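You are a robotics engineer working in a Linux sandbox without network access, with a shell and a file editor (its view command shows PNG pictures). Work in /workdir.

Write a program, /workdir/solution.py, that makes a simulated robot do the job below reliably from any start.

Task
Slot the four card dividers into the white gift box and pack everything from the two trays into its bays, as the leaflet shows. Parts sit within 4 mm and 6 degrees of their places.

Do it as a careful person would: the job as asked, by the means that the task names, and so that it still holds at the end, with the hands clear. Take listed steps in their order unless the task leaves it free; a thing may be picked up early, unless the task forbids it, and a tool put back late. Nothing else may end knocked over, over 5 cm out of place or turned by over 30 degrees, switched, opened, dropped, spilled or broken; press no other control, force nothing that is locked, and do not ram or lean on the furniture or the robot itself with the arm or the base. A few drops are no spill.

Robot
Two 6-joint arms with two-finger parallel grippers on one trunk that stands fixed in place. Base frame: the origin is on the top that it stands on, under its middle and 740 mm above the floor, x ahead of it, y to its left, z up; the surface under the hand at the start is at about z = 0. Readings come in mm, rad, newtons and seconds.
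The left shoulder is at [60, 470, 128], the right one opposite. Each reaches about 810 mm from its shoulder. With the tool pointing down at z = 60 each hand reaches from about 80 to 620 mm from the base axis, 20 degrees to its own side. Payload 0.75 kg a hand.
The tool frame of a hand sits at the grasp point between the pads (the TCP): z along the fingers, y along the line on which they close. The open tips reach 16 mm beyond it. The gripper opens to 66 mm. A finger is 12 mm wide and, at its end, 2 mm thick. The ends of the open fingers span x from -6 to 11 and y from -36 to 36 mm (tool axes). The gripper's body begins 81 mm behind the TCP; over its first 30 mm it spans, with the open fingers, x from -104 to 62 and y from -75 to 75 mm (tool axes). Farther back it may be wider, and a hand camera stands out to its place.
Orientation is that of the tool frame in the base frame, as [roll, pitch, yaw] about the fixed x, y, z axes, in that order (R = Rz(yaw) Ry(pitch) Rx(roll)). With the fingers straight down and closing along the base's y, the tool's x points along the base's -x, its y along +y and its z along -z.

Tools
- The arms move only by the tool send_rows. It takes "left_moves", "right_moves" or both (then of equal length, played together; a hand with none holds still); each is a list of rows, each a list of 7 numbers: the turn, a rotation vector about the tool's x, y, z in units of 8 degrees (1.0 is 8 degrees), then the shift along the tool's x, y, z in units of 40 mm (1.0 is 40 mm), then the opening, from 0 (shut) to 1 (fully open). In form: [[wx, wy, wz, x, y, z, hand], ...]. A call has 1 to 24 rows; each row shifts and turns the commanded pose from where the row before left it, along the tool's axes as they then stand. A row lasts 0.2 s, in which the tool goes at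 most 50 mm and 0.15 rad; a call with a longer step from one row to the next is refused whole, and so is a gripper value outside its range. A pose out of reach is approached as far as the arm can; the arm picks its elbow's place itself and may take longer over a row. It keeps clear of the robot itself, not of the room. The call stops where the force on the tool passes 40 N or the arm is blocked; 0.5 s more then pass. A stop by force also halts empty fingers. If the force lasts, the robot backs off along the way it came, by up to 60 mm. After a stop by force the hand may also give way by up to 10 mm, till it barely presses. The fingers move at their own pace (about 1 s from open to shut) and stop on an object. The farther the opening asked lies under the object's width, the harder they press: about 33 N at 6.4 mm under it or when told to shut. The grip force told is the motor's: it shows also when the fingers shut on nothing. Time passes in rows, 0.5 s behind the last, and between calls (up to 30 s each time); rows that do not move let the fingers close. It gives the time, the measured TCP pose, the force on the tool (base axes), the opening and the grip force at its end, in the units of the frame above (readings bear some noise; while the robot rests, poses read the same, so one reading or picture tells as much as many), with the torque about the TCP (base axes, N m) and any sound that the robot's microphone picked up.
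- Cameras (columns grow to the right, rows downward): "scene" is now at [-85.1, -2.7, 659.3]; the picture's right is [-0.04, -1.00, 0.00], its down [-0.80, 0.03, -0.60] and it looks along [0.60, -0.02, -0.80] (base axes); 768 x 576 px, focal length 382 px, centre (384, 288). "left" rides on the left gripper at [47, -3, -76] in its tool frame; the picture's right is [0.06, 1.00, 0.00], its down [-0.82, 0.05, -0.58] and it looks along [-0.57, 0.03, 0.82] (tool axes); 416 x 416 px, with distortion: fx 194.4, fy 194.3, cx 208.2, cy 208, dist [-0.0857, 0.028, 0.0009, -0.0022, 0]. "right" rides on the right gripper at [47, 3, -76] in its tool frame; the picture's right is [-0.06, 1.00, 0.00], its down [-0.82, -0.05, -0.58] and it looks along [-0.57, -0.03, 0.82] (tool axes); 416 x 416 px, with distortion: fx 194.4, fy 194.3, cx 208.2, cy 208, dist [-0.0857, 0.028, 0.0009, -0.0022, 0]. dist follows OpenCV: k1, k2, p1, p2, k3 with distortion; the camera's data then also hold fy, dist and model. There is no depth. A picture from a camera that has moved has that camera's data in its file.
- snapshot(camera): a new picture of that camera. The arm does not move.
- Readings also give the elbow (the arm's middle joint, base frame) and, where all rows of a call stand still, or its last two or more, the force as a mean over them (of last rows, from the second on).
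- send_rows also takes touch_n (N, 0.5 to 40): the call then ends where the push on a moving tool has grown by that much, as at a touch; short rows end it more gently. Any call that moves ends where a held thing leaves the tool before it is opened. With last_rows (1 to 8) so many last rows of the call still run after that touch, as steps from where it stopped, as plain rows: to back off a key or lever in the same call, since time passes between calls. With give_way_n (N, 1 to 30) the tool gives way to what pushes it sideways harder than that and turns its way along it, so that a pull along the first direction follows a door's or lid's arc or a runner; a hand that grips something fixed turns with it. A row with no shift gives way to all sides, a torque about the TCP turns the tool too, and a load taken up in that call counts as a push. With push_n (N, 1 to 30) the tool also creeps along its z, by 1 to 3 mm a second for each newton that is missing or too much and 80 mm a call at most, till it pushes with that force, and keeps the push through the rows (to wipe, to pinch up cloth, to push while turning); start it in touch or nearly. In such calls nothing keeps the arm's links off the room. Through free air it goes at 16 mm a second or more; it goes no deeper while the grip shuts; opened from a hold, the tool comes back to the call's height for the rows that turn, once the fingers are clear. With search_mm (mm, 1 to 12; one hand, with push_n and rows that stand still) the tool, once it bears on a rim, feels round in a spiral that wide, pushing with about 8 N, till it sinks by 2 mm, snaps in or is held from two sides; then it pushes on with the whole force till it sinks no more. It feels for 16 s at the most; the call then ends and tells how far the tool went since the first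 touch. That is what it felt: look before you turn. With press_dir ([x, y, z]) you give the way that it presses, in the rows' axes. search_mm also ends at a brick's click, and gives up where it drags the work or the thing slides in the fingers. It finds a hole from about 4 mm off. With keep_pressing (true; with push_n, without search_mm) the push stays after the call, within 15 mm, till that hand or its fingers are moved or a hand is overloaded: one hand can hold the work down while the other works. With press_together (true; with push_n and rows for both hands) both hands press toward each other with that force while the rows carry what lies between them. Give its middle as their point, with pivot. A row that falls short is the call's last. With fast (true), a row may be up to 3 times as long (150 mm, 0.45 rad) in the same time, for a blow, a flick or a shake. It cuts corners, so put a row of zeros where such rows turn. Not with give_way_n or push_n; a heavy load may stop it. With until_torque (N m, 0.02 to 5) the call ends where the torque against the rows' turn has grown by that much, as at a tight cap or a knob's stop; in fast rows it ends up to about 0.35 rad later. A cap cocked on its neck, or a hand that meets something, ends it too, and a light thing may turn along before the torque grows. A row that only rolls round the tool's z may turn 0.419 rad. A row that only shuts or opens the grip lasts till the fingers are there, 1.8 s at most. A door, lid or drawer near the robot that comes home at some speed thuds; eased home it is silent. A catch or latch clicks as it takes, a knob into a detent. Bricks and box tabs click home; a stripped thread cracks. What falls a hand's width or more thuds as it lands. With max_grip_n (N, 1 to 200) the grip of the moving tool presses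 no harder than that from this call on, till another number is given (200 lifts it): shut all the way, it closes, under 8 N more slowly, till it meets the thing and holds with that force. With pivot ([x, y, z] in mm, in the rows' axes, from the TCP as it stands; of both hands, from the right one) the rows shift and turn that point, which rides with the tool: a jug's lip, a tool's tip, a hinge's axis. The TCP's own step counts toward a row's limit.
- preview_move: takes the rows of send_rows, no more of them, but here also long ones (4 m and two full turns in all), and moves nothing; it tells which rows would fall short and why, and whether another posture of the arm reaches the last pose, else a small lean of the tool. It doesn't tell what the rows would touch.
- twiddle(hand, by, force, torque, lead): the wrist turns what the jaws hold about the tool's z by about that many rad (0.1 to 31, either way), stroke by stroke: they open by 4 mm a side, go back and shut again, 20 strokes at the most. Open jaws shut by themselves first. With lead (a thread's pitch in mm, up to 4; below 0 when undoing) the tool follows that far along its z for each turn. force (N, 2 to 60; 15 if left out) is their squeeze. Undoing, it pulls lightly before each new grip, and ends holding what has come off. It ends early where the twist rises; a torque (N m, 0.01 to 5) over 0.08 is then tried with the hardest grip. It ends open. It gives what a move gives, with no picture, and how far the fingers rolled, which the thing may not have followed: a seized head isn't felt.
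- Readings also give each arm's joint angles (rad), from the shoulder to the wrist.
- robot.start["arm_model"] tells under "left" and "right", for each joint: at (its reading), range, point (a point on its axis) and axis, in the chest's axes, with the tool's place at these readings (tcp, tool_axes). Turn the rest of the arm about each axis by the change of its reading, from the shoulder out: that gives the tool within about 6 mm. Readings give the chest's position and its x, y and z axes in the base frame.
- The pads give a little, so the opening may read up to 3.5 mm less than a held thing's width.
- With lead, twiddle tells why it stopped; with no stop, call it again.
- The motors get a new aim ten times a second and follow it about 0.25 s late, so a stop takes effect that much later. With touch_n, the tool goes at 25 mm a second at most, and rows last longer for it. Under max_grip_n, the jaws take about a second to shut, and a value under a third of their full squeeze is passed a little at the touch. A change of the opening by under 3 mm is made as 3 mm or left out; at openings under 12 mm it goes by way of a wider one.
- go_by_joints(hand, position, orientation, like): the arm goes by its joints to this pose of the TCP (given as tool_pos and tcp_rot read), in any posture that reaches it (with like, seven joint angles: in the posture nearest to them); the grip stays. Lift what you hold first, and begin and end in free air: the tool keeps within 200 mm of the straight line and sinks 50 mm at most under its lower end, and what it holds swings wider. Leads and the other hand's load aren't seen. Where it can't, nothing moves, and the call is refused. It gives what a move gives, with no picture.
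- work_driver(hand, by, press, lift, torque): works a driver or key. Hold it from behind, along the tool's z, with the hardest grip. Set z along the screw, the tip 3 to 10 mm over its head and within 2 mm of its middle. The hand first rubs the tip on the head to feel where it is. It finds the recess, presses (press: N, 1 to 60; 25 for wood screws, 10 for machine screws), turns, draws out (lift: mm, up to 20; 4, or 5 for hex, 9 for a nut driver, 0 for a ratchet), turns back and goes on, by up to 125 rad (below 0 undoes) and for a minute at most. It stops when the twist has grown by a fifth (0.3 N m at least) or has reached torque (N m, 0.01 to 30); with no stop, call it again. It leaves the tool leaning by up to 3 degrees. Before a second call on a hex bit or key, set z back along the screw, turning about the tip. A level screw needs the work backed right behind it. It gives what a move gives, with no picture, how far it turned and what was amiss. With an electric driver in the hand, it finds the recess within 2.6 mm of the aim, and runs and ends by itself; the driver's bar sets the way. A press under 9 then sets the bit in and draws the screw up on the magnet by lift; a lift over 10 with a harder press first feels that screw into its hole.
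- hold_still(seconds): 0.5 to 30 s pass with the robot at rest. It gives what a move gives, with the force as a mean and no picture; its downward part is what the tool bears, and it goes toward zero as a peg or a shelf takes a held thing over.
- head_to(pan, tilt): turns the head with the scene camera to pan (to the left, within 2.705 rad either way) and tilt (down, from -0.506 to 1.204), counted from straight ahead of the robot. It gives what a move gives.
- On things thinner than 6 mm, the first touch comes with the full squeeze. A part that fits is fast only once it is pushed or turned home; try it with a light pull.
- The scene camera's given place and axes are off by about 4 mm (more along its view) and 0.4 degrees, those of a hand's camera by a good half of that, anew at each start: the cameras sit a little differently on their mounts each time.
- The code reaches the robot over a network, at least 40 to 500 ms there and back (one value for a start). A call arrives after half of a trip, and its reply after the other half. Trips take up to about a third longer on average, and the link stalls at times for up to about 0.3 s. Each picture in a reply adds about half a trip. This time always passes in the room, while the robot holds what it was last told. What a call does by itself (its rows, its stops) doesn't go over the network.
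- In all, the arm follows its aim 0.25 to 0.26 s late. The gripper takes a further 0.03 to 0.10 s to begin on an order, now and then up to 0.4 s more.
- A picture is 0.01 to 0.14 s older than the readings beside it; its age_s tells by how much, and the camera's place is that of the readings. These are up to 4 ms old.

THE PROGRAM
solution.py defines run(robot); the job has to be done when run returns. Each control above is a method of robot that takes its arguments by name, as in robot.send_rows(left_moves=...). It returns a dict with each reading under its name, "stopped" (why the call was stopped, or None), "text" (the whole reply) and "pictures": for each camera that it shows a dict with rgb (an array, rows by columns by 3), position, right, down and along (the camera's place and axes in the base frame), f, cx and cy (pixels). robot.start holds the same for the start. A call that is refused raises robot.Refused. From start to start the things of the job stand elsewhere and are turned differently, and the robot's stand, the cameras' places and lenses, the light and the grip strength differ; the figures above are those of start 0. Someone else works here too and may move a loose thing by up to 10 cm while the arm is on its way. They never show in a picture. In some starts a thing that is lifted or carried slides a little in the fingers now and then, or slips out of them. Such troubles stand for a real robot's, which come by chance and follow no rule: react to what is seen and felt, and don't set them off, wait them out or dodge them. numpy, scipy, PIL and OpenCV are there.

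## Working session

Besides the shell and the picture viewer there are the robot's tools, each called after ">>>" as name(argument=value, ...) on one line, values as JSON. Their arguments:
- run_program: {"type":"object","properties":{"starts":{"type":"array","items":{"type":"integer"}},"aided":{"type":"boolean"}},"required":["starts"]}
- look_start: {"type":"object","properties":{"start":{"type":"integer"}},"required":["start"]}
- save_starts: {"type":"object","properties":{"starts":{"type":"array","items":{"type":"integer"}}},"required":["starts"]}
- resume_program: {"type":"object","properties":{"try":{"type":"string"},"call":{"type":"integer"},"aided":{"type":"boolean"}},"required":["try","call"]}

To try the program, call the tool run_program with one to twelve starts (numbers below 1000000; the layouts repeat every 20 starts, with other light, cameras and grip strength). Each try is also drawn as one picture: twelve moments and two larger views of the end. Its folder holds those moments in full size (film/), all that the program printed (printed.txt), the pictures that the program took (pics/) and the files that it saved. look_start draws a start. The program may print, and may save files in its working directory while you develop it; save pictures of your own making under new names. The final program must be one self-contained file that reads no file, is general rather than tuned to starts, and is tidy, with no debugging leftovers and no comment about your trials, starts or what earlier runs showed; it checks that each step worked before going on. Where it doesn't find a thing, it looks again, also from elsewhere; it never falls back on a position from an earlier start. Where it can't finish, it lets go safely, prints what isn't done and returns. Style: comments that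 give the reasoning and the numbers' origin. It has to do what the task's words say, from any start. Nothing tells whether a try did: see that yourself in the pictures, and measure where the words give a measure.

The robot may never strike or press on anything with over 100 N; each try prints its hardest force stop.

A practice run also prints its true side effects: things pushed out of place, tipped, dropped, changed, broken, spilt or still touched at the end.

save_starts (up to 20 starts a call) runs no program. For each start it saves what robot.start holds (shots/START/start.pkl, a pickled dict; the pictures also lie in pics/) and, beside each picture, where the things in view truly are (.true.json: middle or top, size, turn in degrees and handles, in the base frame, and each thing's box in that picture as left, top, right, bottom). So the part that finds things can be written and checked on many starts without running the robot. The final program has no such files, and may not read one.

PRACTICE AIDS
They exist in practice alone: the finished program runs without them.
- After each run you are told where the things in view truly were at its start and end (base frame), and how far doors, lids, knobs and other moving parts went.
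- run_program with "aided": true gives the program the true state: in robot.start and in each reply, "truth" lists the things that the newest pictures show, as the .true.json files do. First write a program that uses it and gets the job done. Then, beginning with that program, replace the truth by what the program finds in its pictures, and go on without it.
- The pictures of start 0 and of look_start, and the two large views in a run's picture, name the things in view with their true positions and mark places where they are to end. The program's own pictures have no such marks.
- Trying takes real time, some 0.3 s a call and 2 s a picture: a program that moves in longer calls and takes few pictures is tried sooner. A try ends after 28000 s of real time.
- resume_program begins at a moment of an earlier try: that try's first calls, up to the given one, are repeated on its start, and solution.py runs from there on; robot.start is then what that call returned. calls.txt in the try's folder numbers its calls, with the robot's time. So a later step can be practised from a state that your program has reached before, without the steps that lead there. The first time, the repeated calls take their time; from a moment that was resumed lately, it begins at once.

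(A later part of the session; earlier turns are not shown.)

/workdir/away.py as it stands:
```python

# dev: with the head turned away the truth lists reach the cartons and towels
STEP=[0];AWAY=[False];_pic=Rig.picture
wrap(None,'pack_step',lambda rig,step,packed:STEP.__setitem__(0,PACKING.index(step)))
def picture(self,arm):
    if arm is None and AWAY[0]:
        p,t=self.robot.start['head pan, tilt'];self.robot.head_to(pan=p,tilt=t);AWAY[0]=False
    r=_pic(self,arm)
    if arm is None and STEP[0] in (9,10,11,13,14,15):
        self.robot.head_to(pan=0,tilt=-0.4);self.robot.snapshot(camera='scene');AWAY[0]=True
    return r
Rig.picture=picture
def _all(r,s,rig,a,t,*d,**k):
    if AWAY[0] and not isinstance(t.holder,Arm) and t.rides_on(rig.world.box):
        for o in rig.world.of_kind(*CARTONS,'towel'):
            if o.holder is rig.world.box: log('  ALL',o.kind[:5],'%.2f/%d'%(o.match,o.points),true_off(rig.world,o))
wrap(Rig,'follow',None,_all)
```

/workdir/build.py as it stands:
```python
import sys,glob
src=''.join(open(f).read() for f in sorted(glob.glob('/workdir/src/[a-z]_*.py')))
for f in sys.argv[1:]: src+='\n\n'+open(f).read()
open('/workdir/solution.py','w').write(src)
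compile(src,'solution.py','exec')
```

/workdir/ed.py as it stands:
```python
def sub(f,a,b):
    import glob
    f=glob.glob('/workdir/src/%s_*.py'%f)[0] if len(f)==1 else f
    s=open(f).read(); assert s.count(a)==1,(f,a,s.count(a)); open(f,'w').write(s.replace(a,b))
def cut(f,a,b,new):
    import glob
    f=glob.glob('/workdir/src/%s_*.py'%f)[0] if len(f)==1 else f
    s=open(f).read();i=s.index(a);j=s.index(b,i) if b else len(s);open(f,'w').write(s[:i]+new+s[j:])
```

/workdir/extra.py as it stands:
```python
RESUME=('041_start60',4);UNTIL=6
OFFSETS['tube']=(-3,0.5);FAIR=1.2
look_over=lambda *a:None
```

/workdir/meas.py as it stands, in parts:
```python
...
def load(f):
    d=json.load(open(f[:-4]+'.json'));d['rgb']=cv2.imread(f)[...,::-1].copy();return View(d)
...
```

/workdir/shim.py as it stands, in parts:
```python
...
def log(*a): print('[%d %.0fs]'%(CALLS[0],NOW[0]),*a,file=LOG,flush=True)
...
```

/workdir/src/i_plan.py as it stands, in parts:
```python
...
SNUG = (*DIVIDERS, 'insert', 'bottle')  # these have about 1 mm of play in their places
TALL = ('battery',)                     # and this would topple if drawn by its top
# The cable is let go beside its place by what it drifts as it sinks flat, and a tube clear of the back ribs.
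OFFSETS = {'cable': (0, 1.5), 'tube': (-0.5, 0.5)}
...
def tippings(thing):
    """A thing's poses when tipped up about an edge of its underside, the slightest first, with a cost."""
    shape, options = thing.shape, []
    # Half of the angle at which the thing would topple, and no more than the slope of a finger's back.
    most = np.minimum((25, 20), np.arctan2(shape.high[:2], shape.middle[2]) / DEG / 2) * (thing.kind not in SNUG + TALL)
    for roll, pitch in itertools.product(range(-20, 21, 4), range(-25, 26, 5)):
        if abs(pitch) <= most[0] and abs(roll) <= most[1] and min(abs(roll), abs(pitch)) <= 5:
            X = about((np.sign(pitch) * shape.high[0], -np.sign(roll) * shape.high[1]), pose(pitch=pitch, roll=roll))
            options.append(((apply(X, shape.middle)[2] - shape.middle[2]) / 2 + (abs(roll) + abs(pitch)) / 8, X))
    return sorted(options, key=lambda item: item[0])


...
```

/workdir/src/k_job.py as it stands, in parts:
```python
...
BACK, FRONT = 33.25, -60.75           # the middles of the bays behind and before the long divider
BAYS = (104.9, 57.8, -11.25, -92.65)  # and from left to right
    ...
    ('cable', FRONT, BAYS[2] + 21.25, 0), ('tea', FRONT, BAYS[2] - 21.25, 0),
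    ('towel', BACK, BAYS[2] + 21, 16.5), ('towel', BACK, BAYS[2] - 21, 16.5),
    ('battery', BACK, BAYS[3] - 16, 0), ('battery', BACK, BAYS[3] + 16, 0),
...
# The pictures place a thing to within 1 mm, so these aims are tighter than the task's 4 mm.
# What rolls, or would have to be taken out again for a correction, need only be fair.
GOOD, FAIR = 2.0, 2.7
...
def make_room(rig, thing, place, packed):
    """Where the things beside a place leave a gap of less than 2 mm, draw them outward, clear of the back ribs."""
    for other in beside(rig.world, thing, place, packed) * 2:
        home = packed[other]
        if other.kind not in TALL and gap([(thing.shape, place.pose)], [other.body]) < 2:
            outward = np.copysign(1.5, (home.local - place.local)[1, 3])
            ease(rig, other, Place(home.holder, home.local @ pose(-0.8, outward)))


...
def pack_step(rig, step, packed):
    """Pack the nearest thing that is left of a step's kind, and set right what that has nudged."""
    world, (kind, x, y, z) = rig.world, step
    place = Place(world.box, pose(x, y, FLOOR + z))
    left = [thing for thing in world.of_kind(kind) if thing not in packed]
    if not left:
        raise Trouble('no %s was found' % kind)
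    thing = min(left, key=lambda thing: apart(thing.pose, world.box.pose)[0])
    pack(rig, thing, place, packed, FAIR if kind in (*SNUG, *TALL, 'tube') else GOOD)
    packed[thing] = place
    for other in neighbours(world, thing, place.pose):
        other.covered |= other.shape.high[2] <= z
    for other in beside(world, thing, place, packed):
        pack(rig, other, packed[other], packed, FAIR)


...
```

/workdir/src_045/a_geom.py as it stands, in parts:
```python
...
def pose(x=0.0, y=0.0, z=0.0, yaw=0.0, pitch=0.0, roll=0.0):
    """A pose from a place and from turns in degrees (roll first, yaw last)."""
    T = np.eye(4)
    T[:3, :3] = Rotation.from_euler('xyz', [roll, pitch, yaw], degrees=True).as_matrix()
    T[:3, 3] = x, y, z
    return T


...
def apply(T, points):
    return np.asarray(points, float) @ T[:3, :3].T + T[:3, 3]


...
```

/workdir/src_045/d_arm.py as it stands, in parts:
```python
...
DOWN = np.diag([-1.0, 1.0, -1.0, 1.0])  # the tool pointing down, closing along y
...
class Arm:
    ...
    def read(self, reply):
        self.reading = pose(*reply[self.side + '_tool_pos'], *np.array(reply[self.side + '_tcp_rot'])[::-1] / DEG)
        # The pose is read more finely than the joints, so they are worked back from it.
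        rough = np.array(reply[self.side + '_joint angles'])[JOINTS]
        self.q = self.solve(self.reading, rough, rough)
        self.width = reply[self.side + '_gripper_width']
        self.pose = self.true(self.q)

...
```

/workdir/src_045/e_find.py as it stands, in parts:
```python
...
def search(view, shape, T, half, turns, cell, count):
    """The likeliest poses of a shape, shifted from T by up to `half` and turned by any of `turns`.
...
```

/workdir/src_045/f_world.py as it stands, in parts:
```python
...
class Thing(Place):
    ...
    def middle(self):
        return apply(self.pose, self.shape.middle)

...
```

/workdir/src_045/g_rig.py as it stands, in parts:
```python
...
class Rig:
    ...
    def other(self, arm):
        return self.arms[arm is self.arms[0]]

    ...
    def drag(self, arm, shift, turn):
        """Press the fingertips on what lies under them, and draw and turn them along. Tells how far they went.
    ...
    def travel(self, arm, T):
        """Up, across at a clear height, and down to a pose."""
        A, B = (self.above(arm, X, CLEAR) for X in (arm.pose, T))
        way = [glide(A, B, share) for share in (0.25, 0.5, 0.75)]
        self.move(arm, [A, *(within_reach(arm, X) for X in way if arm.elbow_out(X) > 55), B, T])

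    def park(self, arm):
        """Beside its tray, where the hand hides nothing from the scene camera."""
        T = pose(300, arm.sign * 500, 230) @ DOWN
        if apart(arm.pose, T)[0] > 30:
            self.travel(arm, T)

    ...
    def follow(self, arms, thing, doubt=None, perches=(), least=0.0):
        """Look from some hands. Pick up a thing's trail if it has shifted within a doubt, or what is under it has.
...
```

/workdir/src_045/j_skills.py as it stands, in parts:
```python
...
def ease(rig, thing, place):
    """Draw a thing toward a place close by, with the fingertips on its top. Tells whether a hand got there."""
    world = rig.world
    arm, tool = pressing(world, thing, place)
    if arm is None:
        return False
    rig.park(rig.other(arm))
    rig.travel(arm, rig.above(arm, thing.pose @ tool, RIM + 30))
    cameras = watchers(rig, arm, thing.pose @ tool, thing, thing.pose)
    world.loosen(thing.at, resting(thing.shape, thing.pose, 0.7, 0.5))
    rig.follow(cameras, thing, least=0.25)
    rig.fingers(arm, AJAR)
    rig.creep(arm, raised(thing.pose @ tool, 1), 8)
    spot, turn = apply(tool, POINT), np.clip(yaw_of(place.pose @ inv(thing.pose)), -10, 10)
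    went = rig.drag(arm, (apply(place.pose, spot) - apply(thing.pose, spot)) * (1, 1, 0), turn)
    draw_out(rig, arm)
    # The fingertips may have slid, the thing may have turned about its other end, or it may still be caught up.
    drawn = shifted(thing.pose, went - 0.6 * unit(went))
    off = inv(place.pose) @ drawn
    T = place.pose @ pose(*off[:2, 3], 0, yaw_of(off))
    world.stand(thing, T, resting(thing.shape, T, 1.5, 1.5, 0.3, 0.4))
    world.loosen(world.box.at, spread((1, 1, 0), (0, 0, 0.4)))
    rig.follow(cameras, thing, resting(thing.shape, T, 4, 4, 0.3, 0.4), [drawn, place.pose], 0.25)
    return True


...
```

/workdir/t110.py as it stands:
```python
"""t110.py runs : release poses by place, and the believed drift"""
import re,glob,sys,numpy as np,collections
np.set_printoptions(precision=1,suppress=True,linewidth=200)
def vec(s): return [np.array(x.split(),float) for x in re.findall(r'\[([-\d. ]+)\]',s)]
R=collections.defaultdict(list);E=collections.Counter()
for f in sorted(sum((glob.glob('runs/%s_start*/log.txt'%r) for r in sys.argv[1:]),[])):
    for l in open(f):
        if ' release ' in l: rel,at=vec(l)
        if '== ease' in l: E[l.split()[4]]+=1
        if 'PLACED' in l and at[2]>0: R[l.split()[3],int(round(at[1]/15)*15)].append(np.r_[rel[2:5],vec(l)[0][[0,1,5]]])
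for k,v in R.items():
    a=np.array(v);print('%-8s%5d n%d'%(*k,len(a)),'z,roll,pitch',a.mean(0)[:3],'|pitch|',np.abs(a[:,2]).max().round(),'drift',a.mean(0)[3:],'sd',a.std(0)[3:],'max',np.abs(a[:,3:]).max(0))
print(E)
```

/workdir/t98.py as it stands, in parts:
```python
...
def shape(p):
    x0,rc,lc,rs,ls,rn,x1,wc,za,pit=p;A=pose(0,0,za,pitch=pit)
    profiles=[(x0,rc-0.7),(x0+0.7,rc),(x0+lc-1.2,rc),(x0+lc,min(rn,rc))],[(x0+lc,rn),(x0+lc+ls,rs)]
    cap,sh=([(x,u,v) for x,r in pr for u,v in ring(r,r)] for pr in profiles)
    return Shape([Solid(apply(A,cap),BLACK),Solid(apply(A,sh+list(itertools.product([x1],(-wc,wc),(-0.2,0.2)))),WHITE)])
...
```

```bash
cd /workdir && ls -d runs/0[34]*_start* | sed 's/_start.*//' | sort | uniq -c | tr '\n' ' '; echo; python3 t109.py 050 2>&1 | cut -c1-200 | tail -12; python3 - <<'E'
import glob,re
for run in sorted(glob.glob('runs/0[345]*_start*')):
    try: s=open(run+'/log.txt').read()
    except: continue
    m=re.search(r'CHECKPOINT 15(.*?)CHECKPOINT 16',s,re.S)
    if not m or 'take towel' not in m[1]: continue
    b=m[1][m[1].index('take towel'):]
    rel=[' '.join(x.split()[2:5]) for x in re.findall(r'release \[(.*?)\]',b)]
    print(run[5:],rel[-1:],'slid',max(map(float,re.findall(r'slid (\S+)',b))),'placed',[' '.join(x.split()[:2]) for x in re.findall(r'PLACED towel \S+ \[(.*?)\]',b)],'ease',[' '.join(x.split()[:2]) for x in re.findall(r'== ease towel \[(.*?)\]',b)])
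E
```

```text
     12 runs/030       8 runs/031      12 runs/032       8 runs/040      10 runs/041      10 runs/042       1 runs/043       8 runs/044      10 runs/045       2 runs/046       1 runs/047       1 runs/048       1 runs/049 
[[25.1  8.  -5.  -0.5  1.5 -0.4 -0.7 -2.6 -1.7 -0.6 -2.7 18.1]
 [24.7  8.  -5.  -0.5  1.5  0.5  0.1 -0.2 -0.9  0.8  1.1 17.7]
 [28.5 12.  -5.  -0.5  1.5 -0.3  0.7 -3.1 -0.7 -3.1  1.3 17.9]
 [24.7  8.  -5.  -0.5  1.5 -0.4  0.3 -1.6  0.  -0.5  1.  18.1]]
mean [25.8  9.  -5.  -0.5  1.5 -0.2  0.1 -0.6 -0.8 -1.9 -0.8 -0.9  0.2 -0.6  0.1 17.9]
sd   [1.6 1.7 0.  0.  0.  0.4 0.5 0.4 0.4 1.1 0.6 1.4 1.7 0.5 1.2 0.2]
[[17.6  0.   0.  -0.5  0.5  0.3  1.   0.1  1.4 -0.9  1.5 18.3]
 [17.   0.   0.  -0.5  0.5  0.   0.3 -0.   1.2 -1.   1.2 17.8]
 [16.4  0.   0.  -0.5  0.5  0.  -0.2 -1.1  0.5 -2.1  0.5 18. ]
 [18.2  0.   0.  -0.5  0.5 -0.  -0.1  0.4  1.  -0.6  0.9 18. ]]
mean [17.3  0.   0.  -0.5  0.5  0.1  0.2  0.4  0.7 -0.2  1.  -1.1  1.  -0.6  0.9 18. ]
sd   [0.7 0.  0.  0.  0.  0.1 0.5 0.1 0.4 0.6 0.3 0.5 0.4 0.2 0.8 0.2]
030_start20 ['14.8 0. -10.'] slid 0.7 placed ['-1.8 0.2'] ease []
030_start30 ['13.5 0. 0.'] slid 0.3 placed ['0.7 -1.1'] ease ['-2.9 1.1']
030_start31 ['12.9 0. 0.'] slid 0.5 placed ['0.2 -0.1'] ease []
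030_start32 ['16.5 0. -15.'] slid 0.4 placed ['-0.6 0.1'] ease []
030_start33 ['14.4 -0. -10.'] slid 0.3 placed ['0.1 0.5'] ease []
030_start34 ['14.1 0. 0.'] slid 0.8 placed ['-0.3 -0.5'] ease []
030_start35 ['18.1 -0. -15.'] slid 0.5 placed ['-0.1 -0.7'] ease []
030_start38 ['12.9 0. 0.'] slid 0.3 placed ['0.1 0.1'] ease []
032_start40 ['14. -0. -10.'] slid 0.2 placed ['-0.1 0.1'] ease []
032_start41 ['14.7 -4. 10.'] slid 0.4 placed ['0.9 0.4'] ease []
032_start42 ['15.7 -0. -15.'] slid 0.4 placed ['-0.9 -1.5'] ease []
032_start43 ['16. -0. -15.'] slid 0.9 placed ['-0.8 0.3'] ease []
032_start44 ['16. -0. -15.'] slid 15.3 placed ['-1.3 -0.6'] ease ['-5. -0.2', '2.3 -2.8']
032_start45 ['12.3 0. -10.'] slid 2.7 placed ['0.3 0.7'] ease ['-0.7 -0.8']
032_start46 ['12.9 0. 0.'] slid 0.4 placed ['-0.4 -1.3'] ease []
032_start47 ['14.3 -4. 10.'] slid 0.3 placed ['0.4 -0.1'] ease []
032_start48 ['17.4 -0. -15.'] slid 1.0 placed ['-1.5 0.5'] ease []
032_start50 ['15.1 -4. -10.'] slid 0.7 placed ['-1.5 0.'] ease []
032_start51 ['14.6 -4. -10.'] slid 0.5 placed ['-0.7 0.6'] ease []
041_start60 ['16.2 -0. -15.'] slid 0.5 placed ['-2.4 -0.1'] ease ['-2.4 -0.1']
041_start61 ['13.5 0. 0.'] slid 0.6 placed ['-0.8 -0.3'] ease []
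041_start62 ['12.9 0. 0.'] slid 0.9 placed ['-0.6 -0.1'] ease []
041_start63 ['17.7 -0. -15.'] slid 0.4 placed ['-0.5 -0.5'] ease []
041_start64 ['17.7 0. -15.'] slid 0.7 placed ['-0.9 -0.9'] ease []
041_start65 ['12.9 0. 0.'] slid 0.4 placed ['-0. -1.'] ease []
041_start66 ['15.1 -0. -15.'] slid 0.5 placed ['-0.5 -0.8'] ease []
041_start67 ['16.6 0. -15.'] slid 0.4 placed ['-1.5 -0.1'] ease []
041_start68 ['17.4 0. -15.'] slid 0.5 placed ['-0.6 0.2'] ease []
041_start69 ['14. 0. -10.'] slid 0.6 placed ['-0.9 -0.'] ease []
046_start81 ['14.7 -4. 10.'] slid 0.3 placed ['-1.3 -0.5'] ease []
046_start82 ['12.6 -4. -10.'] slid 0.3 placed ['-0.3 -0.4'] ease ['-2.4 2.4']
050_start82 ['14.6 0. 0.'] slid 1.0 placed ['0.9 0.2'] ease []
050_start930 ['14.6 0. 0.'] slid 0.4 placed ['-0.1 -0.3'] ease []
050_start931 ['17.7 -0. -15.'] slid 0.7 placed ['0.8 -0.1'] ease []
050_start932 ['17.4 -0. -15.'] slid 14.9 placed ['1.4 -0.5'] ease ['-3.9 -0.2']
```

```bash
cd /workdir && python3 - <<'E'
from ed import sub
sub('i',"""TALL = ('battery',)                     # and this would topple if drawn by its top
""","""TALL = ('battery',)                     # this would topple if drawn by its top
UPPER = ('towel',)                      # and this, when it is drawn, takes the cartons under it along
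""")
sub('i',"""    for roll, pitch in itertools.product(range(-20, 21, 4), range(-25, 26, 5)):""","""    for roll, pitch in itertools.product(range(-20, 21, 4), [0] if thing.kind in UPPER else range(-25, 26, 5)):""")
sub('i',"""            options.append(((apply(X, shape.middle)[2] - shape.middle[2]) / 2 + (abs(roll) + abs(pitch)) / 8, X))
""","""            _, aside, rise = apply(X, shape.middle) - shape.middle
            if thing.kind in UPPER:  # it should land right at once, and so is held with its middle over its place
                X = pose(y=-aside) @ X
            options.append((rise / 2 + (abs(roll) + abs(pitch)) / 8, X))
""")
sub('j',"""    went = rig.drag(arm, (apply(place.pose, spot) - apply(thing.pose, spot)) * (1, 1, 0), turn)
""","""    share = 0.5 if thing.kind in UPPER else 1.0  # what it gains, the things under it lose
    went = rig.drag(arm, (apply(place.pose, spot) - apply(thing.pose, spot)) * (share, share, 0), share * turn)
""")
sub('k','''    """Where the things beside a place leave a gap of less than 2 mm, draw them outward, clear of the back ribs."""
''','''    """Where the things beside a place leave too small a gap, draw them outward, clear of the back ribs."""
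    least = 0.3 if thing.kind in UPPER else 2.0  # a towel has 2.7 mm to spare on its other side
''')
sub('k',"[other.body]) < 2:","[other.body]) < least:")
sub('k',"BAYS[2] + 21, 16.5), ('towel', BACK, BAYS[2] - 21, 16.5)","BAYS[2] + 21, 17), ('towel', BACK, BAYS[2] - 21, 17)")
sub('k',"FAIR if kind in (*SNUG, *TALL, 'tube')","FAIR if kind in (*SNUG, *TALL, *UPPER, 'tube')")
sub('k',"# What rolls, or would have to be taken out again for a correction, need only be fair.","# What rolls, drags other things along, or would have to be taken out again for a correction, need only be fair.")
open('extra.py','w').write('''
import re,glob
_run2=run
def run(robot):
    global RESUME,UNTIL
    t=robot.start['t'];c=[]
    for f in glob.glob('/workdir/runs/050_start*/log.txt'):
        m=re.search(r'\\[(\\d+) (\\d+)s\\] CHECKPOINT 14',open(f).read());c.append((abs(int(m[2])-t),f.split('/')[-2]))
    RESUME=(min(c)[1],14);UNTIL=16;AWAY[0]=True
    robot.start['head pan, tilt']=HEADS[RESUME[0]]
    _run2(robot)
HEADS={}
for f in glob.glob('/workdir/runs/050_start*/cp14.pkl'):
    a=pickle.load(open(f,'rb'))[0]['head'][:3,2];HEADS[f.split('/')[-2]]=[float(np.arctan2(a[1],a[0])),float(-np.arcsin(a[2]))]
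def look_over(rig,packed): pass
def finish(rig):
    arm=rig.arms[0];rig.park(arm);rig.travel(arm,pose(300,500,300,0,-40)@DOWN);rig.picture(arm);rig.follow([rig.arms[1]],rig.world.box)
''')
E
python3 build.py shim.py away.py extra.py; grep "CHECKPOINT 14" runs/050_start*/log.txt; python3 - <<'E'
import json,glob,numpy as np
for r in sorted(glob.glob('/workdir/runs/050_start*')):
    f=sorted(glob.glob(r+'/pics/*scene.json'))[0];a=json.load(open(f))['along'];print(f[-30:],np.arctan2(a[1],a[0]),-np.arcsin(a[2]))
a=json.load(open('/workdir/start0/pics/000_scene.json'))['along'];print(np.arctan2(a[1],a[0]),-np.arcsin(a[2]))
E
```

```text
runs/050_start82/log.txt:[1070 2002s] CHECKPOINT 14
runs/050_start930/log.txt:[1008 1632s] CHECKPOINT 14
runs/050_start931/log.txt:[1005 1677s] CHECKPOINT 14
runs/050_start932/log.txt:[1088 2191s] CHECKPOINT 14
50_start82/pics/000_scene.json -0.0709072068626566 0.8752441831751404
0_start930/pics/000_scene.json -0.03922869101389413 1.0088131322844995
0_start931/pics/000_scene.json -0.06118802260795861 0.9106459108331691
0_start932/pics/000_scene.json -0.1431642339629491 0.9516945025490369
-0.03684203023504211 0.9239692532239587
```

```bash
cd /workdir && python3 - <<'E'
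from ed import sub
sub('extra.py',"a=pickle.load(open(f,'rb'))[0]['head'][:3,2];","import json;a=json.load(open(f[:-8]+'pics/000_scene.json'))['along'];")
E
python3 build.py shim.py away.py extra.py
```

```text
(no output)
```

>>> resume_program(try="050_start930", call=1008, aided=true)

```text
start 930: the program ran to its end; ended at 1763 s after 89 calls; force stops 0; side effects: none; picture: runs/051_start930/film.png
truly, at the start (base frame, mm): white gift box middle [323.0, -10.0, 31.0], turned -93.0 degrees; short divider middle [440.0, 284.0, 22.0], turned -89.0 degrees; short divider middle [408.0, 283.0, 22.0], turned -89.0 degrees; short divider middle [376.0, 283.0, 22.0], turned -89.0 degrees; long divider middle [472.0, 284.0, 22.0], turned -89.0 degrees; bottle insert middle [259.0, 194.0, 19.0], turned -89.0 degrees; gift bottle middle [247.0, -376.0, 46.0], turned -93.0 degrees; gift bottle middle [243.0, -436.0, 46.0], turned -93.0 degrees; spare battery middle [283.0, 390.0, 36.0], turned -89.0 degrees; travel charger middle [320.0, 274.0, 16.0], turned -89.0 degrees; cream gift tube middle [427.0, -234.0, 18.0], turned -93.0 degrees; spare battery middle [283.0, 332.0, 36.0], turned -89.0 degrees; travel charger middle [256.0, 274.0, 16.0], turned -89.0 degrees; cream gift tube middle [423.0, -298.0, 18.0], turned -93.0 degrees; coiled cable middle [325.0, 194.0, 13.0], turned 1.0 degrees; tea carton middle [317.0, -411.0, 19.0], turned -3.0 degrees
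truly, at the end (base frame, mm): white gift box middle [324.0, -10.0, 31.0], turned -92.0 degrees; short divider middle [327.0, 71.0, 22.0], turned -2.0 degrees; short divider middle [325.0, 25.0, 22.0], turned -2.0 degrees; short divider middle [321.0, -67.0, 22.0], turned -2.0 degrees; long divider middle [297.0, -9.0, 22.0], turned -92.0 degrees; bottle insert middle [260.0, -99.0, 19.0], turned -92.0 degrees; travel charger middle [268.0, 97.0, 16.0], turned -92.0 degrees; cream gift tube middle [361.0, 94.0, 18.0], turned -91.0 degrees; travel charger middle [265.0, 51.0, 16.0], turned -92.0 degrees; cream gift tube middle [359.0, 47.0, 18.0], turned -92.0 degrees; coiled cable middle [263.0, 2.0, 13.0], turned -92.0 degrees; tea carton middle [261.0, -38.0, 19.0], turned -92.0 degrees; dental kit carton middle [357.0, 8.0, 13.0], turned -92.0 degrees; comb carton middle [356.0, -22.0, 13.0], turned -92.0 degrees; cotton bud carton middle [355.0, -52.0, 13.0], turned -92.0 degrees; banded face towel middle [357.0, 0.0, 30.0], turned -93.0 degrees
```

>>> resume_program(try="050_start932", call=1088, aided=true)

```text
start 932: the program ran to its end; ended at 2357 s after 93 calls; force stops 0; side effects: none; picture: runs/052_start932/film.png
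truly, at the start (base frame, mm): white gift box middle [316.0, -52.0, 31.0], turned -95.0 degrees; short divider middle [440.0, 265.0, 22.0], turned -90.0 degrees; short divider middle [408.0, 265.0, 22.0], turned -90.0 degrees; short divider middle [376.0, 265.0, 22.0], turned -90.0 degrees; long divider middle [473.0, 265.0, 22.0], turned -90.0 degrees; bottle insert middle [258.0, 177.0, 19.0], turned -90.0 degrees; gift bottle middle [258.0, -400.0, 46.0], turned -87.0 degrees; gift bottle middle [261.0, -460.0, 46.0], turned -87.0 degrees; spare battery middle [284.0, 373.0, 36.0], turned -90.0 degrees; travel charger middle [320.0, 257.0, 16.0], turned -90.0 degrees; cream gift tube middle [421.0, -239.0, 18.0], turned -87.0 degrees; spare battery middle [284.0, 315.0, 36.0], turned -90.0 degrees; travel charger middle [256.0, 257.0, 16.0], turned -90.0 degrees; cream gift tube middle [424.0, -303.0, 18.0], turned -87.0 degrees; coiled cable middle [324.0, 177.0, 13.0], turned 0.0 degrees; tea carton middle [332.0, -426.0, 19.0], turned 3.0 degrees
truly, at the end (base frame, mm): white gift box middle [315.0, -52.0, 31.0], turned -94.0 degrees; short divider middle [321.0, 29.0, 22.0], turned -4.0 degrees; short divider middle [317.0, -17.0, 22.0], turned -4.0 degrees; short divider middle [310.0, -109.0, 22.0], turned -4.0 degrees; long divider middle [287.0, -50.0, 22.0], turned -94.0 degrees; bottle insert middle [247.0, -139.0, 19.0], turned -94.0 degrees; travel charger middle [261.0, 57.0, 16.0], turned -94.0 degrees; cream gift tube middle [355.0, 51.0, 18.0], turned -94.0 degrees; travel charger middle [258.0, 11.0, 16.0], turned -94.0 degrees; cream gift tube middle [351.0, 4.0, 18.0], turned -94.0 degrees; coiled cable middle [254.0, -37.0, 13.0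], turned -92.0 degrees; tea carton middle [251.0, -78.0, 19.0], turned -95.0 degrees; dental kit carton middle [349.0, -35.0, 13.0], turned -95.0 degrees; comb carton middle [347.0, -67.0, 13.0], turned -94.0 degrees; cotton bud carton middle [344.0, -94.0, 13.0], turned -94.0 degrees; banded face towel middle [348.0, -44.0, 30.0], turned -94.0 degrees
```

```bash
cd /workdir; for r in runs/05[12]_start*; do echo == $r; grep -E "CHECKP|release|inspect z [23]|PLACED|EASED|drag|TROUBLE|ALL.*TRUE" $r/log.txt | sed -E 's/ +/ /g; s/ [0-9]+s\]/]/; s/ inhand.*//' | cut -c1-130; done
```

```text
== runs/051_start930
[1008] CHECKPOINT 14
[1026] release [-0. 3.1 10.3 20. 0. 0. ] bottom 24.9 at [33.2 9.8 21. ]
[1044] inspect z 25.0 off [-0.2 -0.7 0.2 -0. 0. 0.2] miss 0.9 slid 0.1
[1051] ALL comb 0.85/52 TRUE [ 32.4 -10.8 13.2] yaw 0 tilt 0 est [ 32.8 -11.3 13.2]
[1051] ALL denta 0.76/1 TRUE [32.3 19.2 13.3] yaw 0 tilt 0 est [32.1 18.6 13. ]
[1051] PLACED towel 0.86/237 [-0.4 1.2 -0.2 0.1 0.1 0. ]
[1051] CHECKPOINT 15
[1069] release [-0. -0. 14.1 0. 0. 0. ] bottom 34.8 at [ 33.2 -32.2 21. ]
[1086] inspect z 34.9 off [ 0.3 0.3 0.4 -0.1 0.4 0.1] miss 0.4 slid 0.1
[1093] ALL cotto 0.58/16 TRUE [ 32.5 -40.8 13.2] yaw 0 tilt 0 est [ 33.7 -41.7 12.2]
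[1093] ALL comb 0.82/11 TRUE [ 32.4 -10.8 13.2] yaw 0 tilt 0 est [ 33.2 -11.6 13.3]
[1093] ALL denta 0.08/15 TRUE [32.3 19.2 13.3] yaw 0 tilt 0 est [31.5 18.6 13.1]
[1093] PLACED towel 0.88/225 [-0.1 -0.6 -0. -0. 0.3 0. ]
[1097] ALL cotto 0.13/15 TRUE [ 32.5 -40.8 13.2] yaw 0 tilt 0 est [ 33.5 -41.6 12.3]
[1097] ALL comb 0.77/12 TRUE [ 32.4 -10.8 13.2] yaw 0 tilt 0 est [ 33.2 -11.6 13.3]
[1097] ALL denta 0.17/16 TRUE [32.3 19.2 13.3] yaw 0 tilt 0 est [31.5 18.4 13.1]
[1097] ALL towel 0.79/155 TRUE [32.6 11.2 30.3] yaw 0 tilt 0 est [32.2 10.5 29.8]
[1097] ALL towel 0.87/176 TRUE [32.6 11.2 30.3] yaw 0 tilt 0 est [ 33.2 -32.8 30. ]
== runs/052_start932
[1088] CHECKPOINT 14
[1105] release [-0. 0.6 11.6 4. 0. -0. ] bottom 31.3 at [33.2 9.8 21. ]
[1125] inspect z 30.8 off [-0.2 0.3 0.1 -0.1 0.2 0.3] miss 0.5 slid 0.2
[1132] ALL denta 0.41/4 TRUE [32.6 19.7 13. ] yaw 0 tilt 0 est [33. 18.9 13. ]
[1132] ALL cotto 0.86/126 TRUE [ 32.2 -39.5 12.9] yaw 0 tilt 0 est [ 32.3 -39.8 12.3]
[1132] ALL comb 0.78/78 TRUE [ 33.1 -12.4 13. ] yaw 0 tilt 0 est [ 33. -12.6 12.8]
[1132] PLACED towel 0.88/231 [-1. 0.4 -0.1 -0. 0.3 0. ]
[1132] CHECKPOINT 15
[1150] release [-0. -0. 13.5 0. 0. 0. ] bottom 34.4 at [ 33.2 -32.2 21. ]
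[1170] inspect z 33.8 off [-0.9 0.9 0.1 -0.1 0.1 -0.1] miss 1.0 slid 0.2
[1177] ALL denta 0.44/16 TRUE [32.6 19.6 13.1] yaw 0 tilt 0 est [32.4 18.6 13. ]
[1177] ALL comb 0.91/6 TRUE [ 33.1 -12.4 13. ] yaw 0 tilt 0 est [ 33.1 -12.4 12.8]
[1177] PLACED towel 0.90/225 [-1.4 0.7 -0.1 0. 0.2 -0.2]
[1181] ALL denta 0.56/16 TRUE [32.6 19.6 13.1] yaw 0 tilt 0 est [32.4 18.6 13. ]
[1181] ALL cotto 0.30/13 TRUE [ 32.2 -39.6 12.9] yaw 0 tilt 0 est [ 32.2 -39.6 12.3]
[1181] ALL comb 0.88/6 TRUE [ 33.1 -12.4 13. ] yaw 0 tilt 0 est [ 33.1 -12.4 12.8]
[1181] ALL towel 0.90/176 TRUE [32.3 10.6 30.1] yaw 0 tilt 0 est [ 31.9 -31.6 29.9]
[1181] ALL towel 0.88/113 TRUE [32.3 10.6 30.1] yaw 0 tilt 0 est [32.4 10.1 29.8]
```

```bash
cd /workdir && python3 build.py && python3 t106.py; diff -r src_045 src | grep '^>' | cut -c1-135; python3 build.py shim.py away.py
```

```text
> TALL = ('battery',)                     # this would topple if drawn by its top
> UPPER = ('towel',)                      # and this, when it is drawn, takes the cartons under it along
> # The cable is let go beside its place by what it drifts as it sinks flat, and a tube clear of the back ribs.
> OFFSETS = {'cable': (0, 1.5), 'tube': (-0.5, 0.5)}
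>     """The loose things in the box that lie open next to or under a thing at a pose."""
>             and not other.covered and gap([(thing.shape, T)], [other.body], 6) < 6]
>     for roll, pitch in itertools.product(range(-20, 21, 4), [0] if thing.kind in UPPER else range(-25, 26, 5)):
>             _, aside, rise = apply(X, shape.middle) - shape.middle
>             if thing.kind in UPPER:  # it should land right at once, and so is held with its middle over its place
>                 X = pose(y=-aside) @ X
>             options.append((rise / 2 + (abs(roll) + abs(pitch)) / 8, X))
>     # A tall neighbour jumps at a touch of the opening fingers, and can't be drawn back: they stay well clear of it.
>     opening = grip.width + LET_GO + 6 * (thing.kind in TALL)
>         height = release_height(world, thing, tool, opening, (best[0] - cost) / weight)
>     share = 0.5 if thing.kind in UPPER else 1.0  # what it gains, the things under it lose
>     went = rig.drag(arm, (apply(place.pose, spot) - apply(thing.pose, spot)) * (share, share, 0), share * turn)
>     ('towel', BACK, BAYS[2] + 21, 17), ('towel', BACK, BAYS[2] - 21, 17),
> # What rolls, drags other things along, or would have to be taken out again for a correction, need only be fair.
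>     """Where the things beside a place leave too small a gap, draw them outward, clear of the back ribs."""
>     least = 0.3 if thing.kind in UPPER else 2.0  # a towel has 2.7 mm to spare on its other side
>         if other.kind not in TALL and gap([(thing.shape, place.pose)], [other.body]) < least:
>     pack(rig, thing, place, packed, FAIR if kind in (*SNUG, *TALL, *UPPER, 'tube') else GOOD)
>     """Look into the box from both hands, and set right what has shifted and can still be got at."""
>             if step[3] and not any(thing.covered for thing in packed):  # the last chance for the lower layer
>                 look_over(rig, packed)
```

>>> run_program(starts=[933,934,935,936,937,938,940,941], aided=true)

```text
start 933: the program ran to its end; ended at 2419 s after 1422 calls; force stops 0; side effects: none; picture: runs/053_start933/film.png
truly, at the start (base frame, mm): white gift box middle [337.0, -51.0, 31.0], turned -87.0 degrees; short divider middle [439.0, 262.0, 22.0], turned -89.0 degrees; short divider middle [407.0, 262.0, 22.0], turned -89.0 degrees; short divider middle [375.0, 261.0, 22.0], turned -89.0 degrees; long divider middle [471.0, 263.0, 22.0], turned -89.0 degrees; bottle insert middle [259.0, 171.0, 19.0], turned -89.0 degrees; gift bottle middle [246.0, -393.0, 46.0], turned -90.0 degrees; gift bottle middle [246.0, -453.0, 46.0], turned -90.0 degrees; spare battery middle [280.0, 367.0, 36.0], turned -89.0 degrees; travel charger middle [319.0, 252.0, 16.0], turned -89.0 degrees; cream gift tube middle [418.0, -241.0, 18.0], turned -90.0 degrees; spare battery middle [282.0, 309.0, 36.0], turned -89.0 degrees; travel charger middle [255.0, 251.0, 16.0], turned -89.0 degrees; cream gift tube middle [417.0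, -305.0, 18.0], turned -90.0 degrees; coiled cable middle [325.0, 172.0, 13.0], turned 1.0 degrees; tea carton middle [318.0, -424.0, 19.0], turned 0.0 degrees
truly, at the end (base frame, mm): white gift box middle [337.0, -52.0, 31.0], turned -86.0 degrees; short divider middle [332.0, 28.0, 22.0], turned 4.0 degrees; short divider middle [335.0, -18.0, 22.0], turned 4.0 degrees; short divider middle [340.0, -109.0, 22.0], turned 4.0 degrees; long divider middle [309.0, -54.0, 22.0], turned -86.0 degrees; bottle insert middle [280.0, -149.0, 19.0], turned -88.0 degrees; gift bottle middle [282.0, -164.0, 46.0], turned -86.0 degrees; gift bottle middle [279.0, -133.0, 46.0], turned -86.0 degrees; spare battery middle [375.0, -126.0, 36.0], turned -86.0 degrees; travel charger middle [271.0, 47.0, 16.0], turned -85.0 degrees; cream gift tube middle [362.0, 56.0, 18.0], turned -86.0 degrees; spare battery middle [377.0, -158.0, 36.0], turned -87.0 degrees; travel charger middle [272.0, 0.0, 16.0], turned -87.0 degrees; cream gift tube middle [365.0, 8.0, 18.0], turned -86.0 degrees; coiled cable middle [276.0, -48.0, 13.0], turned -85.0 degrees; tea carton middle [278.0, -88.0, 19.0], turned -87.0 degrees

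start 934: the program ran to its end; ended at 2521 s after 1393 calls; force stops 0; side effects: none; picture: runs/053_start934/film.png
truly, at the start (base frame, mm): white gift box middle [325.0, -40.0, 31.0], turned -82.0 degrees; short divider middle [440.0, 265.0, 22.0], turned -90.0 degrees; short divider middle [408.0, 265.0, 22.0], turned -90.0 degrees; short divider middle [376.0, 265.0, 22.0], turned -90.0 degrees; long divider middle [473.0, 265.0, 22.0], turned -90.0 degrees; bottle insert middle [258.0, 177.0, 19.0], turned -90.0 degrees; gift bottle middle [260.0, -390.0, 46.0], turned -90.0 degrees; gift bottle middle [260.0, -450.0, 46.0], turned -90.0 degrees; spare battery middle [284.0, 373.0, 36.0], turned -90.0 degrees; travel charger middle [320.0, 257.0, 16.0], turned -90.0 degrees; cream gift tube middle [431.0, -237.0, 18.0], turned -90.0 degrees; spare battery middle [284.0, 315.0, 36.0], turned -90.0 degrees; travel charger middle [256.0, 257.0, 16.0], turned -90.0 degrees; cream gift tube middle [431.0, -301.0, 18.0], turned -90.0 degrees; coiled cable middle [324.0, 177.0, 13.0], turned 0.0 degrees; tea carton middle [332.0, -420.0, 19.0], turned 0.0 degrees
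truly, at the end (base frame, mm): white gift box middle [328.0, -41.0, 31.0], turned -82.0 degrees; short divider middle [317.0, 40.0, 22.0], turned 8.0 degrees; short divider middle [323.0, -7.0, 22.0], turned 8.0 degrees; short divider middle [335.0, -97.0, 22.0], turned 8.0 degrees; long divider middle [300.0, -45.0, 22.0], turned -82.0 degrees; bottle insert middle [281.0, -141.0, 19.0], turned -83.0 degrees; gift bottle middle [283.0, -156.0, 46.0], turned -82.0 degrees; gift bottle middle [278.0, -125.0, 46.0], turned -82.0 degrees; spare battery middle [371.0, -112.0, 36.0], turned -82.0 degrees; travel charger middle [253.0, 54.0, 16.0], turned -82.0 degrees; cream gift tube middle [346.0, 67.0, 18.0], turned -82.0 degrees; spare battery middle [375.0, -144.0, 36.0], turned -83.0 degrees; travel charger middle [259.0, 7.0, 16.0], turned -82.0 degrees; cream gift tube middle [351.0, 20.0, 18.0], turned -82.0 degrees; coiled cable middle [267.0, -40.0, 13.0], turned -82.0 degrees; tea carton middle [271.0, -80.0, 19.0], turned -83.0 degrees

start 935: the program ran to its end; ended at 2405 s after 1397 calls; force stops 0; side effects: none; picture: runs/053_start935/film.png
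truly, at the start (base frame, mm): white gift box middle [314.0, -81.0, 31.0], turned -88.0 degrees; short divider middle [436.0, 250.0, 22.0], turned -92.0 degrees; short divider middle [404.0, 252.0, 22.0], turned -92.0 degrees; short divider middle [372.0, 253.0, 22.0], turned -92.0 degrees; long divider middle [469.0, 249.0, 22.0], turned -92.0 degrees; bottle insert middle [250.0, 170.0, 19.0], turned -92.0 degrees; gift bottle middle [250.0, -424.0, 46.0], turned -90.0 degrees; gift bottle middle [250.0, -484.0, 46.0], turned -90.0 degrees; spare battery middle [285.0, 365.0, 36.0], turned -92.0 degrees; travel charger middle [316.0, 247.0, 16.0], turned -92.0 degrees; cream gift tube middle [420.0, -271.0, 18.0], turned -90.0 degrees; spare battery middle [282.0, 307.0, 36.0], turned -92.0 degrees; travel charger middle [252.0, 250.0, 16.0], turned -92.0 degrees; cream gift tube middle [420.0, -335.0, 18.0], turned -90.0 degrees; coiled cable middle [316.0, 167.0, 13.0], turned -2.0 degrees; tea carton middle [322.0, -454.0, 19.0], turned 0.0 degrees
truly, at the end (base frame, mm): white gift box middle [311.0, -83.0, 31.0], turned -88.0 degrees; short divider middle [308.0, -2.0, 22.0], turned 2.0 degrees; short divider middle [310.0, -49.0, 22.0], turned 2.0 degrees; short divider middle [313.0, -139.0, 22.0], turned 2.0 degrees; long divider middle [283.0, -84.0, 22.0], turned -88.0 degrees; bottle insert middle [255.0, -178.0, 19.0], turned -89.0 degrees; gift bottle middle [255.0, -194.0, 46.0], turned -88.0 degrees; gift bottle middle [255.0, -162.0, 46.0], turned -89.0 degrees; spare battery middle [347.0, -158.0, 36.0], turned -88.0 degrees; travel charger middle [248.0, 20.0, 16.0], turned -88.0 degrees; cream gift tube middle [340.0, 24.0, 18.0],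 turned -88.0 degrees; spare battery middle [348.0, -190.0, 36.0], turned -88.0 degrees; travel charger middle [248.0, -28.0, 16.0], turned -88.0 degrees; cream gift tube middle [341.0, -24.0, 18.0], turned -88.0 degrees; coiled cable middle [251.0, -75.0, 13.0], turned -88.0 degrees; tea carton middle [250.0, -117.0, 19.0], turned -88.0 degrees

start 936: the program ran to its end; ended at 2517 s after 1505 calls; force stops 0; side effects: none; picture: runs/053_start936/film.png
truly, at the start (base frame, mm): white gift box middle [313.0, -51.0, 31.0], turned -90.0 degrees; short divider middle [440.0, 265.0, 22.0], turned -90.0 degrees; short divider middle [408.0, 265.0, 22.0], turned -90.0 degrees; short divider middle [376.0, 265.0, 22.0], turned -90.0 degrees; long divider middle [473.0, 265.0, 22.0], turned -90.0 degrees; bottle insert middle [258.0, 177.0, 19.0], turned -90.0 degrees; gift bottle middle [246.0, -384.0, 46.0], turned -91.0 degrees; gift bottle middle [244.0, -444.0, 46.0], turned -91.0 degrees; spare battery middle [284.0, 373.0, 36.0], turned -90.0 degrees; travel charger middle [320.0, 257.0, 16.0], turned -90.0 degrees; cream gift tube middle [419.0, -235.0, 18.0], turned -91.0 degrees; spare battery middle [284.0, 315.0, 36.0], turned -90.0 degrees; travel charger middle [256.0, 257.0, 16.0], turned -90.0 degrees; cream gift tube middle [418.0, -299.0, 18.0], turned -91.0 degrees; coiled cable middle [324.0, 177.0, 13.0], turned 0.0 degrees; tea carton middle [317.0, -416.0, 19.0], turned -1.0 degrees
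truly, at the end (base frame, mm): white gift box middle [315.0, -42.0, 31.0], turned -90.0 degrees; short divider middle [315.0, 38.0, 22.0], turned 0.0 degrees; short divider middle [316.0, -8.0, 22.0], turned 0.0 degrees; short divider middle [316.0, -100.0, 22.0], turned 0.0 degrees; long divider middle [288.0, -42.0, 22.0], turned -90.0 degrees; bottle insert middle [254.0, -135.0, 19.0], turned -90.0 degrees; gift bottle middle [254.0, -151.0, 46.0], turned -90.0 degrees; gift bottle middle [255.0, -119.0, 46.0], turned -90.0 degrees; spare battery middle [348.0, -118.0, 36.0], turned -90.0 degrees; travel charger middle [256.0, 62.0, 16.0], turned -88.0 degrees; cream gift tube middle [346.0, 62.0, 18.0], turned -89.0 degrees; spare battery middle [349.0, -150.0, 36.0], turned -90.0 degrees; travel charger middle [254.0, 15.0, 16.0], turned -90.0 degrees; cream gift tube middle [347.0, 16.0, 18.0], turned -90.0 degrees; coiled cable middle [255.0, -33.0, 13.0], turned -90.0 degrees; tea carton middle [254.0, -76.0, 19.0], turned -90.0 degrees

start 937: the program ran to its end; ended at 2595 s after 1504 calls; force stops 0; side effects: none; picture: runs/053_start937/film.png
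truly, at the start (base frame, mm): white gift box middle [289.0, -51.0, 31.0], turned -87.0 degrees; short divider middle [438.0, 280.0, 22.0], turned -90.0 degrees; short divider middle [406.0, 280.0, 22.0], turned -90.0 degrees; short divider middle [374.0, 281.0, 22.0], turned -90.0 degrees; long divider middle [471.0, 280.0, 22.0], turned -90.0 degrees; bottle insert middle [255.0, 194.0, 19.0], turned -90.0 degrees; gift bottle middle [247.0, -407.0, 46.0], turned -91.0 degrees; gift bottle middle [246.0, -467.0, 46.0], turned -91.0 degrees; spare battery middle [283.0, 389.0, 36.0], turned -90.0 degrees; travel charger middle [318.0, 273.0, 16.0], turned -90.0 degrees; cream gift tube middle [420.0, -256.0, 18.0], turned -91.0 degrees; spare battery middle [282.0, 331.0, 36.0], turned -90.0 degrees; travel charger middle [254.0, 274.0, 16.0], turned -90.0 degrees; cream gift tube middle [419.0, -320.0, 18.0], turned -91.0 degrees; coiled cable middle [321.0, 193.0, 13.0], turned 0.0 degrees; tea carton middle [319.0, -438.0, 19.0], turned -1.0 degrees
truly, at the end (base frame, mm): white gift box middle [286.0, -50.0, 31.0], turned -87.0 degrees; short divider middle [282.0, 30.0, 22.0], turned 3.0 degrees; short divider middle [284.0, -17.0, 22.0], turned 3.0 degrees; short divider middle [290.0, -107.0, 22.0], turned 3.0 degrees; long divider middle [259.0, -52.0, 22.0], turned -87.0 degrees; bottle insert middle [231.0, -146.0, 19.0], turned -87.0 degrees; gift bottle middle [232.0, -162.0, 46.0], turned -87.0 degrees; gift bottle middle [231.0, -131.0, 46.0], turned -90.0 degrees; spare battery middle [322.0, -124.0, 36.0], turned -87.0 degrees; travel charger middle [220.0, 51.0, 16.0], turned -85.0 degrees; cream gift tube middle [310.0, 55.0, 18.0],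 turned -86.0 degrees; spare battery middle [325.0, -156.0, 36.0], turned -87.0 degrees; travel charger middle [222.0, 3.0, 16.0], turned -87.0 degrees; cream gift tube middle [316.0, 9.0, 18.0], turned -86.0 degrees; coiled cable middle [226.0, -44.0, 13.0], turned -87.0 degrees; tea carton middle [227.0, -85.0, 19.0], turned -87.0 degrees

start 938: the program ran to its end; ended at 2663 s after 1642 calls; force stops 0; side effects: none; picture: runs/053_start938/film.png
truly, at the start (base frame, mm): white gift box middle [329.0, -79.0, 31.0], turned -89.0 degrees; short divider middle [434.0, 257.0, 22.0], turned -91.0 degrees; short divider middle [402.0, 257.0, 22.0], turned -91.0 degrees; short divider middle [370.0, 258.0, 22.0], turned -91.0 degrees; long divider middle [466.0, 256.0, 22.0], turned -91.0 degrees; bottle insert middle [250.0, 172.0, 19.0], turned -91.0 degrees; gift bottle middle [249.0, -415.0, 46.0], turned -93.0 degrees; gift bottle middle [245.0, -475.0, 46.0], turned -93.0 degrees; spare battery middle [280.0, 368.0, 36.0], turned -91.0 degrees; travel charger middle [314.0, 251.0, 16.0], turned -91.0 degrees; cream gift tube middle [428.0, -273.0, 18.0], turned -93.0 degrees; spare battery middle [279.0, 310.0, 36.0], turned -91.0 degrees; travel charger middle [250.0, 252.0, 16.0], turned -91.0 degrees; cream gift tube middle [424.0, -337.0, 18.0], turned -93.0 degrees; coiled cable middle [316.0, 171.0, 13.0], turned -1.0 degrees; tea carton middle [319.0, -450.0, 19.0], turned -3.0 degrees
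truly, at the end (base frame, mm): white gift box middle [333.0, -77.0, 31.0], turned -88.0 degrees; short divider middle [331.0, 4.0, 22.0], turned 2.0 degrees; short divider middle [333.0, -43.0, 22.0], turned 2.0 degrees; short divider middle [335.0, -134.0, 22.0], turned 2.0 degrees; long divider middle [305.0, -77.0, 22.0], turned -88.0 degrees; bottle insert middle [275.0, -171.0, 19.0], turned -89.0 degrees; gift bottle middle [274.0, -188.0, 46.0], turned -88.0 degrees; gift bottle middle [274.0, -156.0, 46.0], turned -48.0 degrees; spare battery middle [368.0, -153.0, 36.0], turned -88.0 degrees; travel charger middle [269.0, 26.0, 16.0], turned -87.0 degrees; cream gift tube middle [362.0, 29.0, 18.0], turned -91.0 degrees; spare battery middle [370.0, -184.0, 36.0], turned -89.0 degrees; travel charger middle [271.0, -21.0, 16.0], turned -88.0 degrees; cream gift tube middle [363.0, -20.0, 18.0], turned -87.0 degrees; coiled cable middle [274.0, -68.0, 13.0], turned -88.0 degrees; tea carton middle [273.0, -110.0, 19.0], turned -88.0 degrees

start 940: the program ran to its end; ended at 2483 s after 1396 calls; force stops 0; side effects: none; picture: runs/053_start940/film.png
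truly, at the start (base frame, mm): white gift box middle [377.0, -21.0, 31.0], turned -78.0 degrees; short divider middle [442.0, 290.0, 22.0], turned -90.0 degrees; short divider middle [410.0, 290.0, 22.0], turned -90.0 degrees; short divider middle [378.0, 291.0, 22.0], turned -90.0 degrees; long divider middle [474.0, 290.0, 22.0], turned -90.0 degrees; bottle insert middle [259.0, 204.0, 19.0], turned -90.0 degrees; gift bottle middle [255.0, -384.0, 46.0], turned -87.0 degrees; gift bottle middle [258.0, -444.0, 46.0], turned -87.0 degrees; spare battery middle [287.0, 399.0, 36.0], turned -90.0 degrees; travel charger middle [322.0, 283.0, 16.0], turned -90.0 degrees; cream gift tube middle [418.0, -223.0, 18.0], turned -87.0 degrees; spare battery middle [286.0, 341.0, 36.0], turned -90.0 degrees; travel charger middle [258.0, 284.0, 16.0], turned -90.0 degrees; cream gift tube middle [422.0, -287.0, 18.0], turned -87.0 degrees; coiled cable middle [325.0, 203.0, 13.0], turned 0.0 degrees; tea carton middle [329.0, -411.0, 19.0], turned 3.0 degrees
truly, at the end (base frame, mm): white gift box middle [370.0, -15.0, 31.0], turned -78.0 degrees; short divider middle [353.0, 64.0, 22.0], turned 12.0 degrees; short divider middle [363.0, 18.0, 22.0], turned 12.0 degrees; short divider middle [382.0, -71.0, 22.0], turned 12.0 degrees; long divider middle [343.0, -21.0, 22.0], turned -78.0 degrees; bottle insert middle [331.0, -118.0, 19.0], turned -78.0 degrees; gift bottle middle [335.0, -134.0, 46.0], turned -78.0 degrees; gift bottle middle [328.0, -103.0, 46.0], turned -78.0 degrees; spare battery middle [419.0, -83.0, 36.0], turned -77.0 degrees; travel charger middle [290.0, 74.0, 16.0], turned -79.0 degrees; cream gift tube middle [379.0, 94.0, 18.0], turned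 -77.0 degrees; spare battery middle [426.0, -114.0, 36.0], turned -78.0 degrees; travel charger middle [299.0, 28.0, 16.0], turned -77.0 degrees; cream gift tube middle [390.0, 48.0, 18.0], turned -78.0 degrees; coiled cable middle [309.0, -19.0, 13.0], turned -77.0 degrees; tea carton middle [317.0, -58.0, 19.0], turned -77.0 degrees

start 941: the program ran to its end; ended at 2567 s after 1460 calls; force stops 0; side effects: none; picture: runs/053_start941/film.png
truly, at the start (base frame, mm): white gift box middle [342.0, -49.0, 31.0], turned -92.0 degrees; short divider middle [439.0, 248.0, 22.0], turned -91.0 degrees; short divider middle [407.0, 248.0, 22.0], turned -91.0 degrees; short divider middle [375.0, 249.0, 22.0], turned -91.0 degrees; long divider middle [471.0, 247.0, 22.0], turned -91.0 degrees; bottle insert middle [255.0, 164.0, 19.0], turned -91.0 degrees; gift bottle middle [251.0, -383.0, 46.0], turned -92.0 degrees; gift bottle middle [250.0, -443.0, 46.0], turned -92.0 degrees; spare battery middle [285.0, 359.0, 36.0], turned -91.0 degrees; travel charger middle [318.0, 242.0, 16.0], turned -91.0 degrees; cream gift tube middle [426.0, -235.0, 18.0], turned -92.0 degrees; spare battery middle [284.0, 301.0, 36.0], turned -91.0 degrees; travel charger middle [254.0, 244.0, 16.0], turned -91.0 degrees; cream gift tube middle [425.0, -299.0, 18.0], turned -92.0 degrees; coiled cable middle [321.0, 162.0, 13.0], turned -1.0 degrees; tea carton middle [323.0, -415.0, 19.0], turned -2.0 degrees
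truly, at the end (base frame, mm): white gift box middle [341.0, -48.0, 31.0], turned -92.0 degrees; short divider middle [344.0, 33.0, 22.0], turned -2.0 degrees; short divider middle [342.0, -13.0, 22.0], turned -2.0 degrees; short divider middle [339.0, -105.0, 22.0], turned -3.0 degrees; long divider middle [314.0, -47.0, 22.0], turned -92.0 degrees; bottle insert middle [276.0, -137.0, 19.0], turned -93.0 degrees; gift bottle middle [276.0, -153.0, 46.0], turned -92.0 degrees; gift bottle middle [277.0, -121.0, 46.0], turned -93.0 degrees; spare battery middle [371.0, -126.0, 36.0], turned -92.0 degrees; travel charger middle [286.0, 58.0, 16.0], turned -91.0 degrees; cream gift tube middle [379.0, 57.0, 18.0], turned -91.0 degrees; spare battery middle [369.0, -158.0, 36.0], turned -92.0 degrees; travel charger middle [284.0, 12.0, 16.0], turned -92.0 degrees; cream gift tube middle [375.0, 10.0, 18.0], turned -91.0 degrees; coiled cable middle [281.0, -35.0, 13.0], turned -92.0 degrees; tea carton middle [279.0, -77.0, 19.0], turned -93.0 degrees
```

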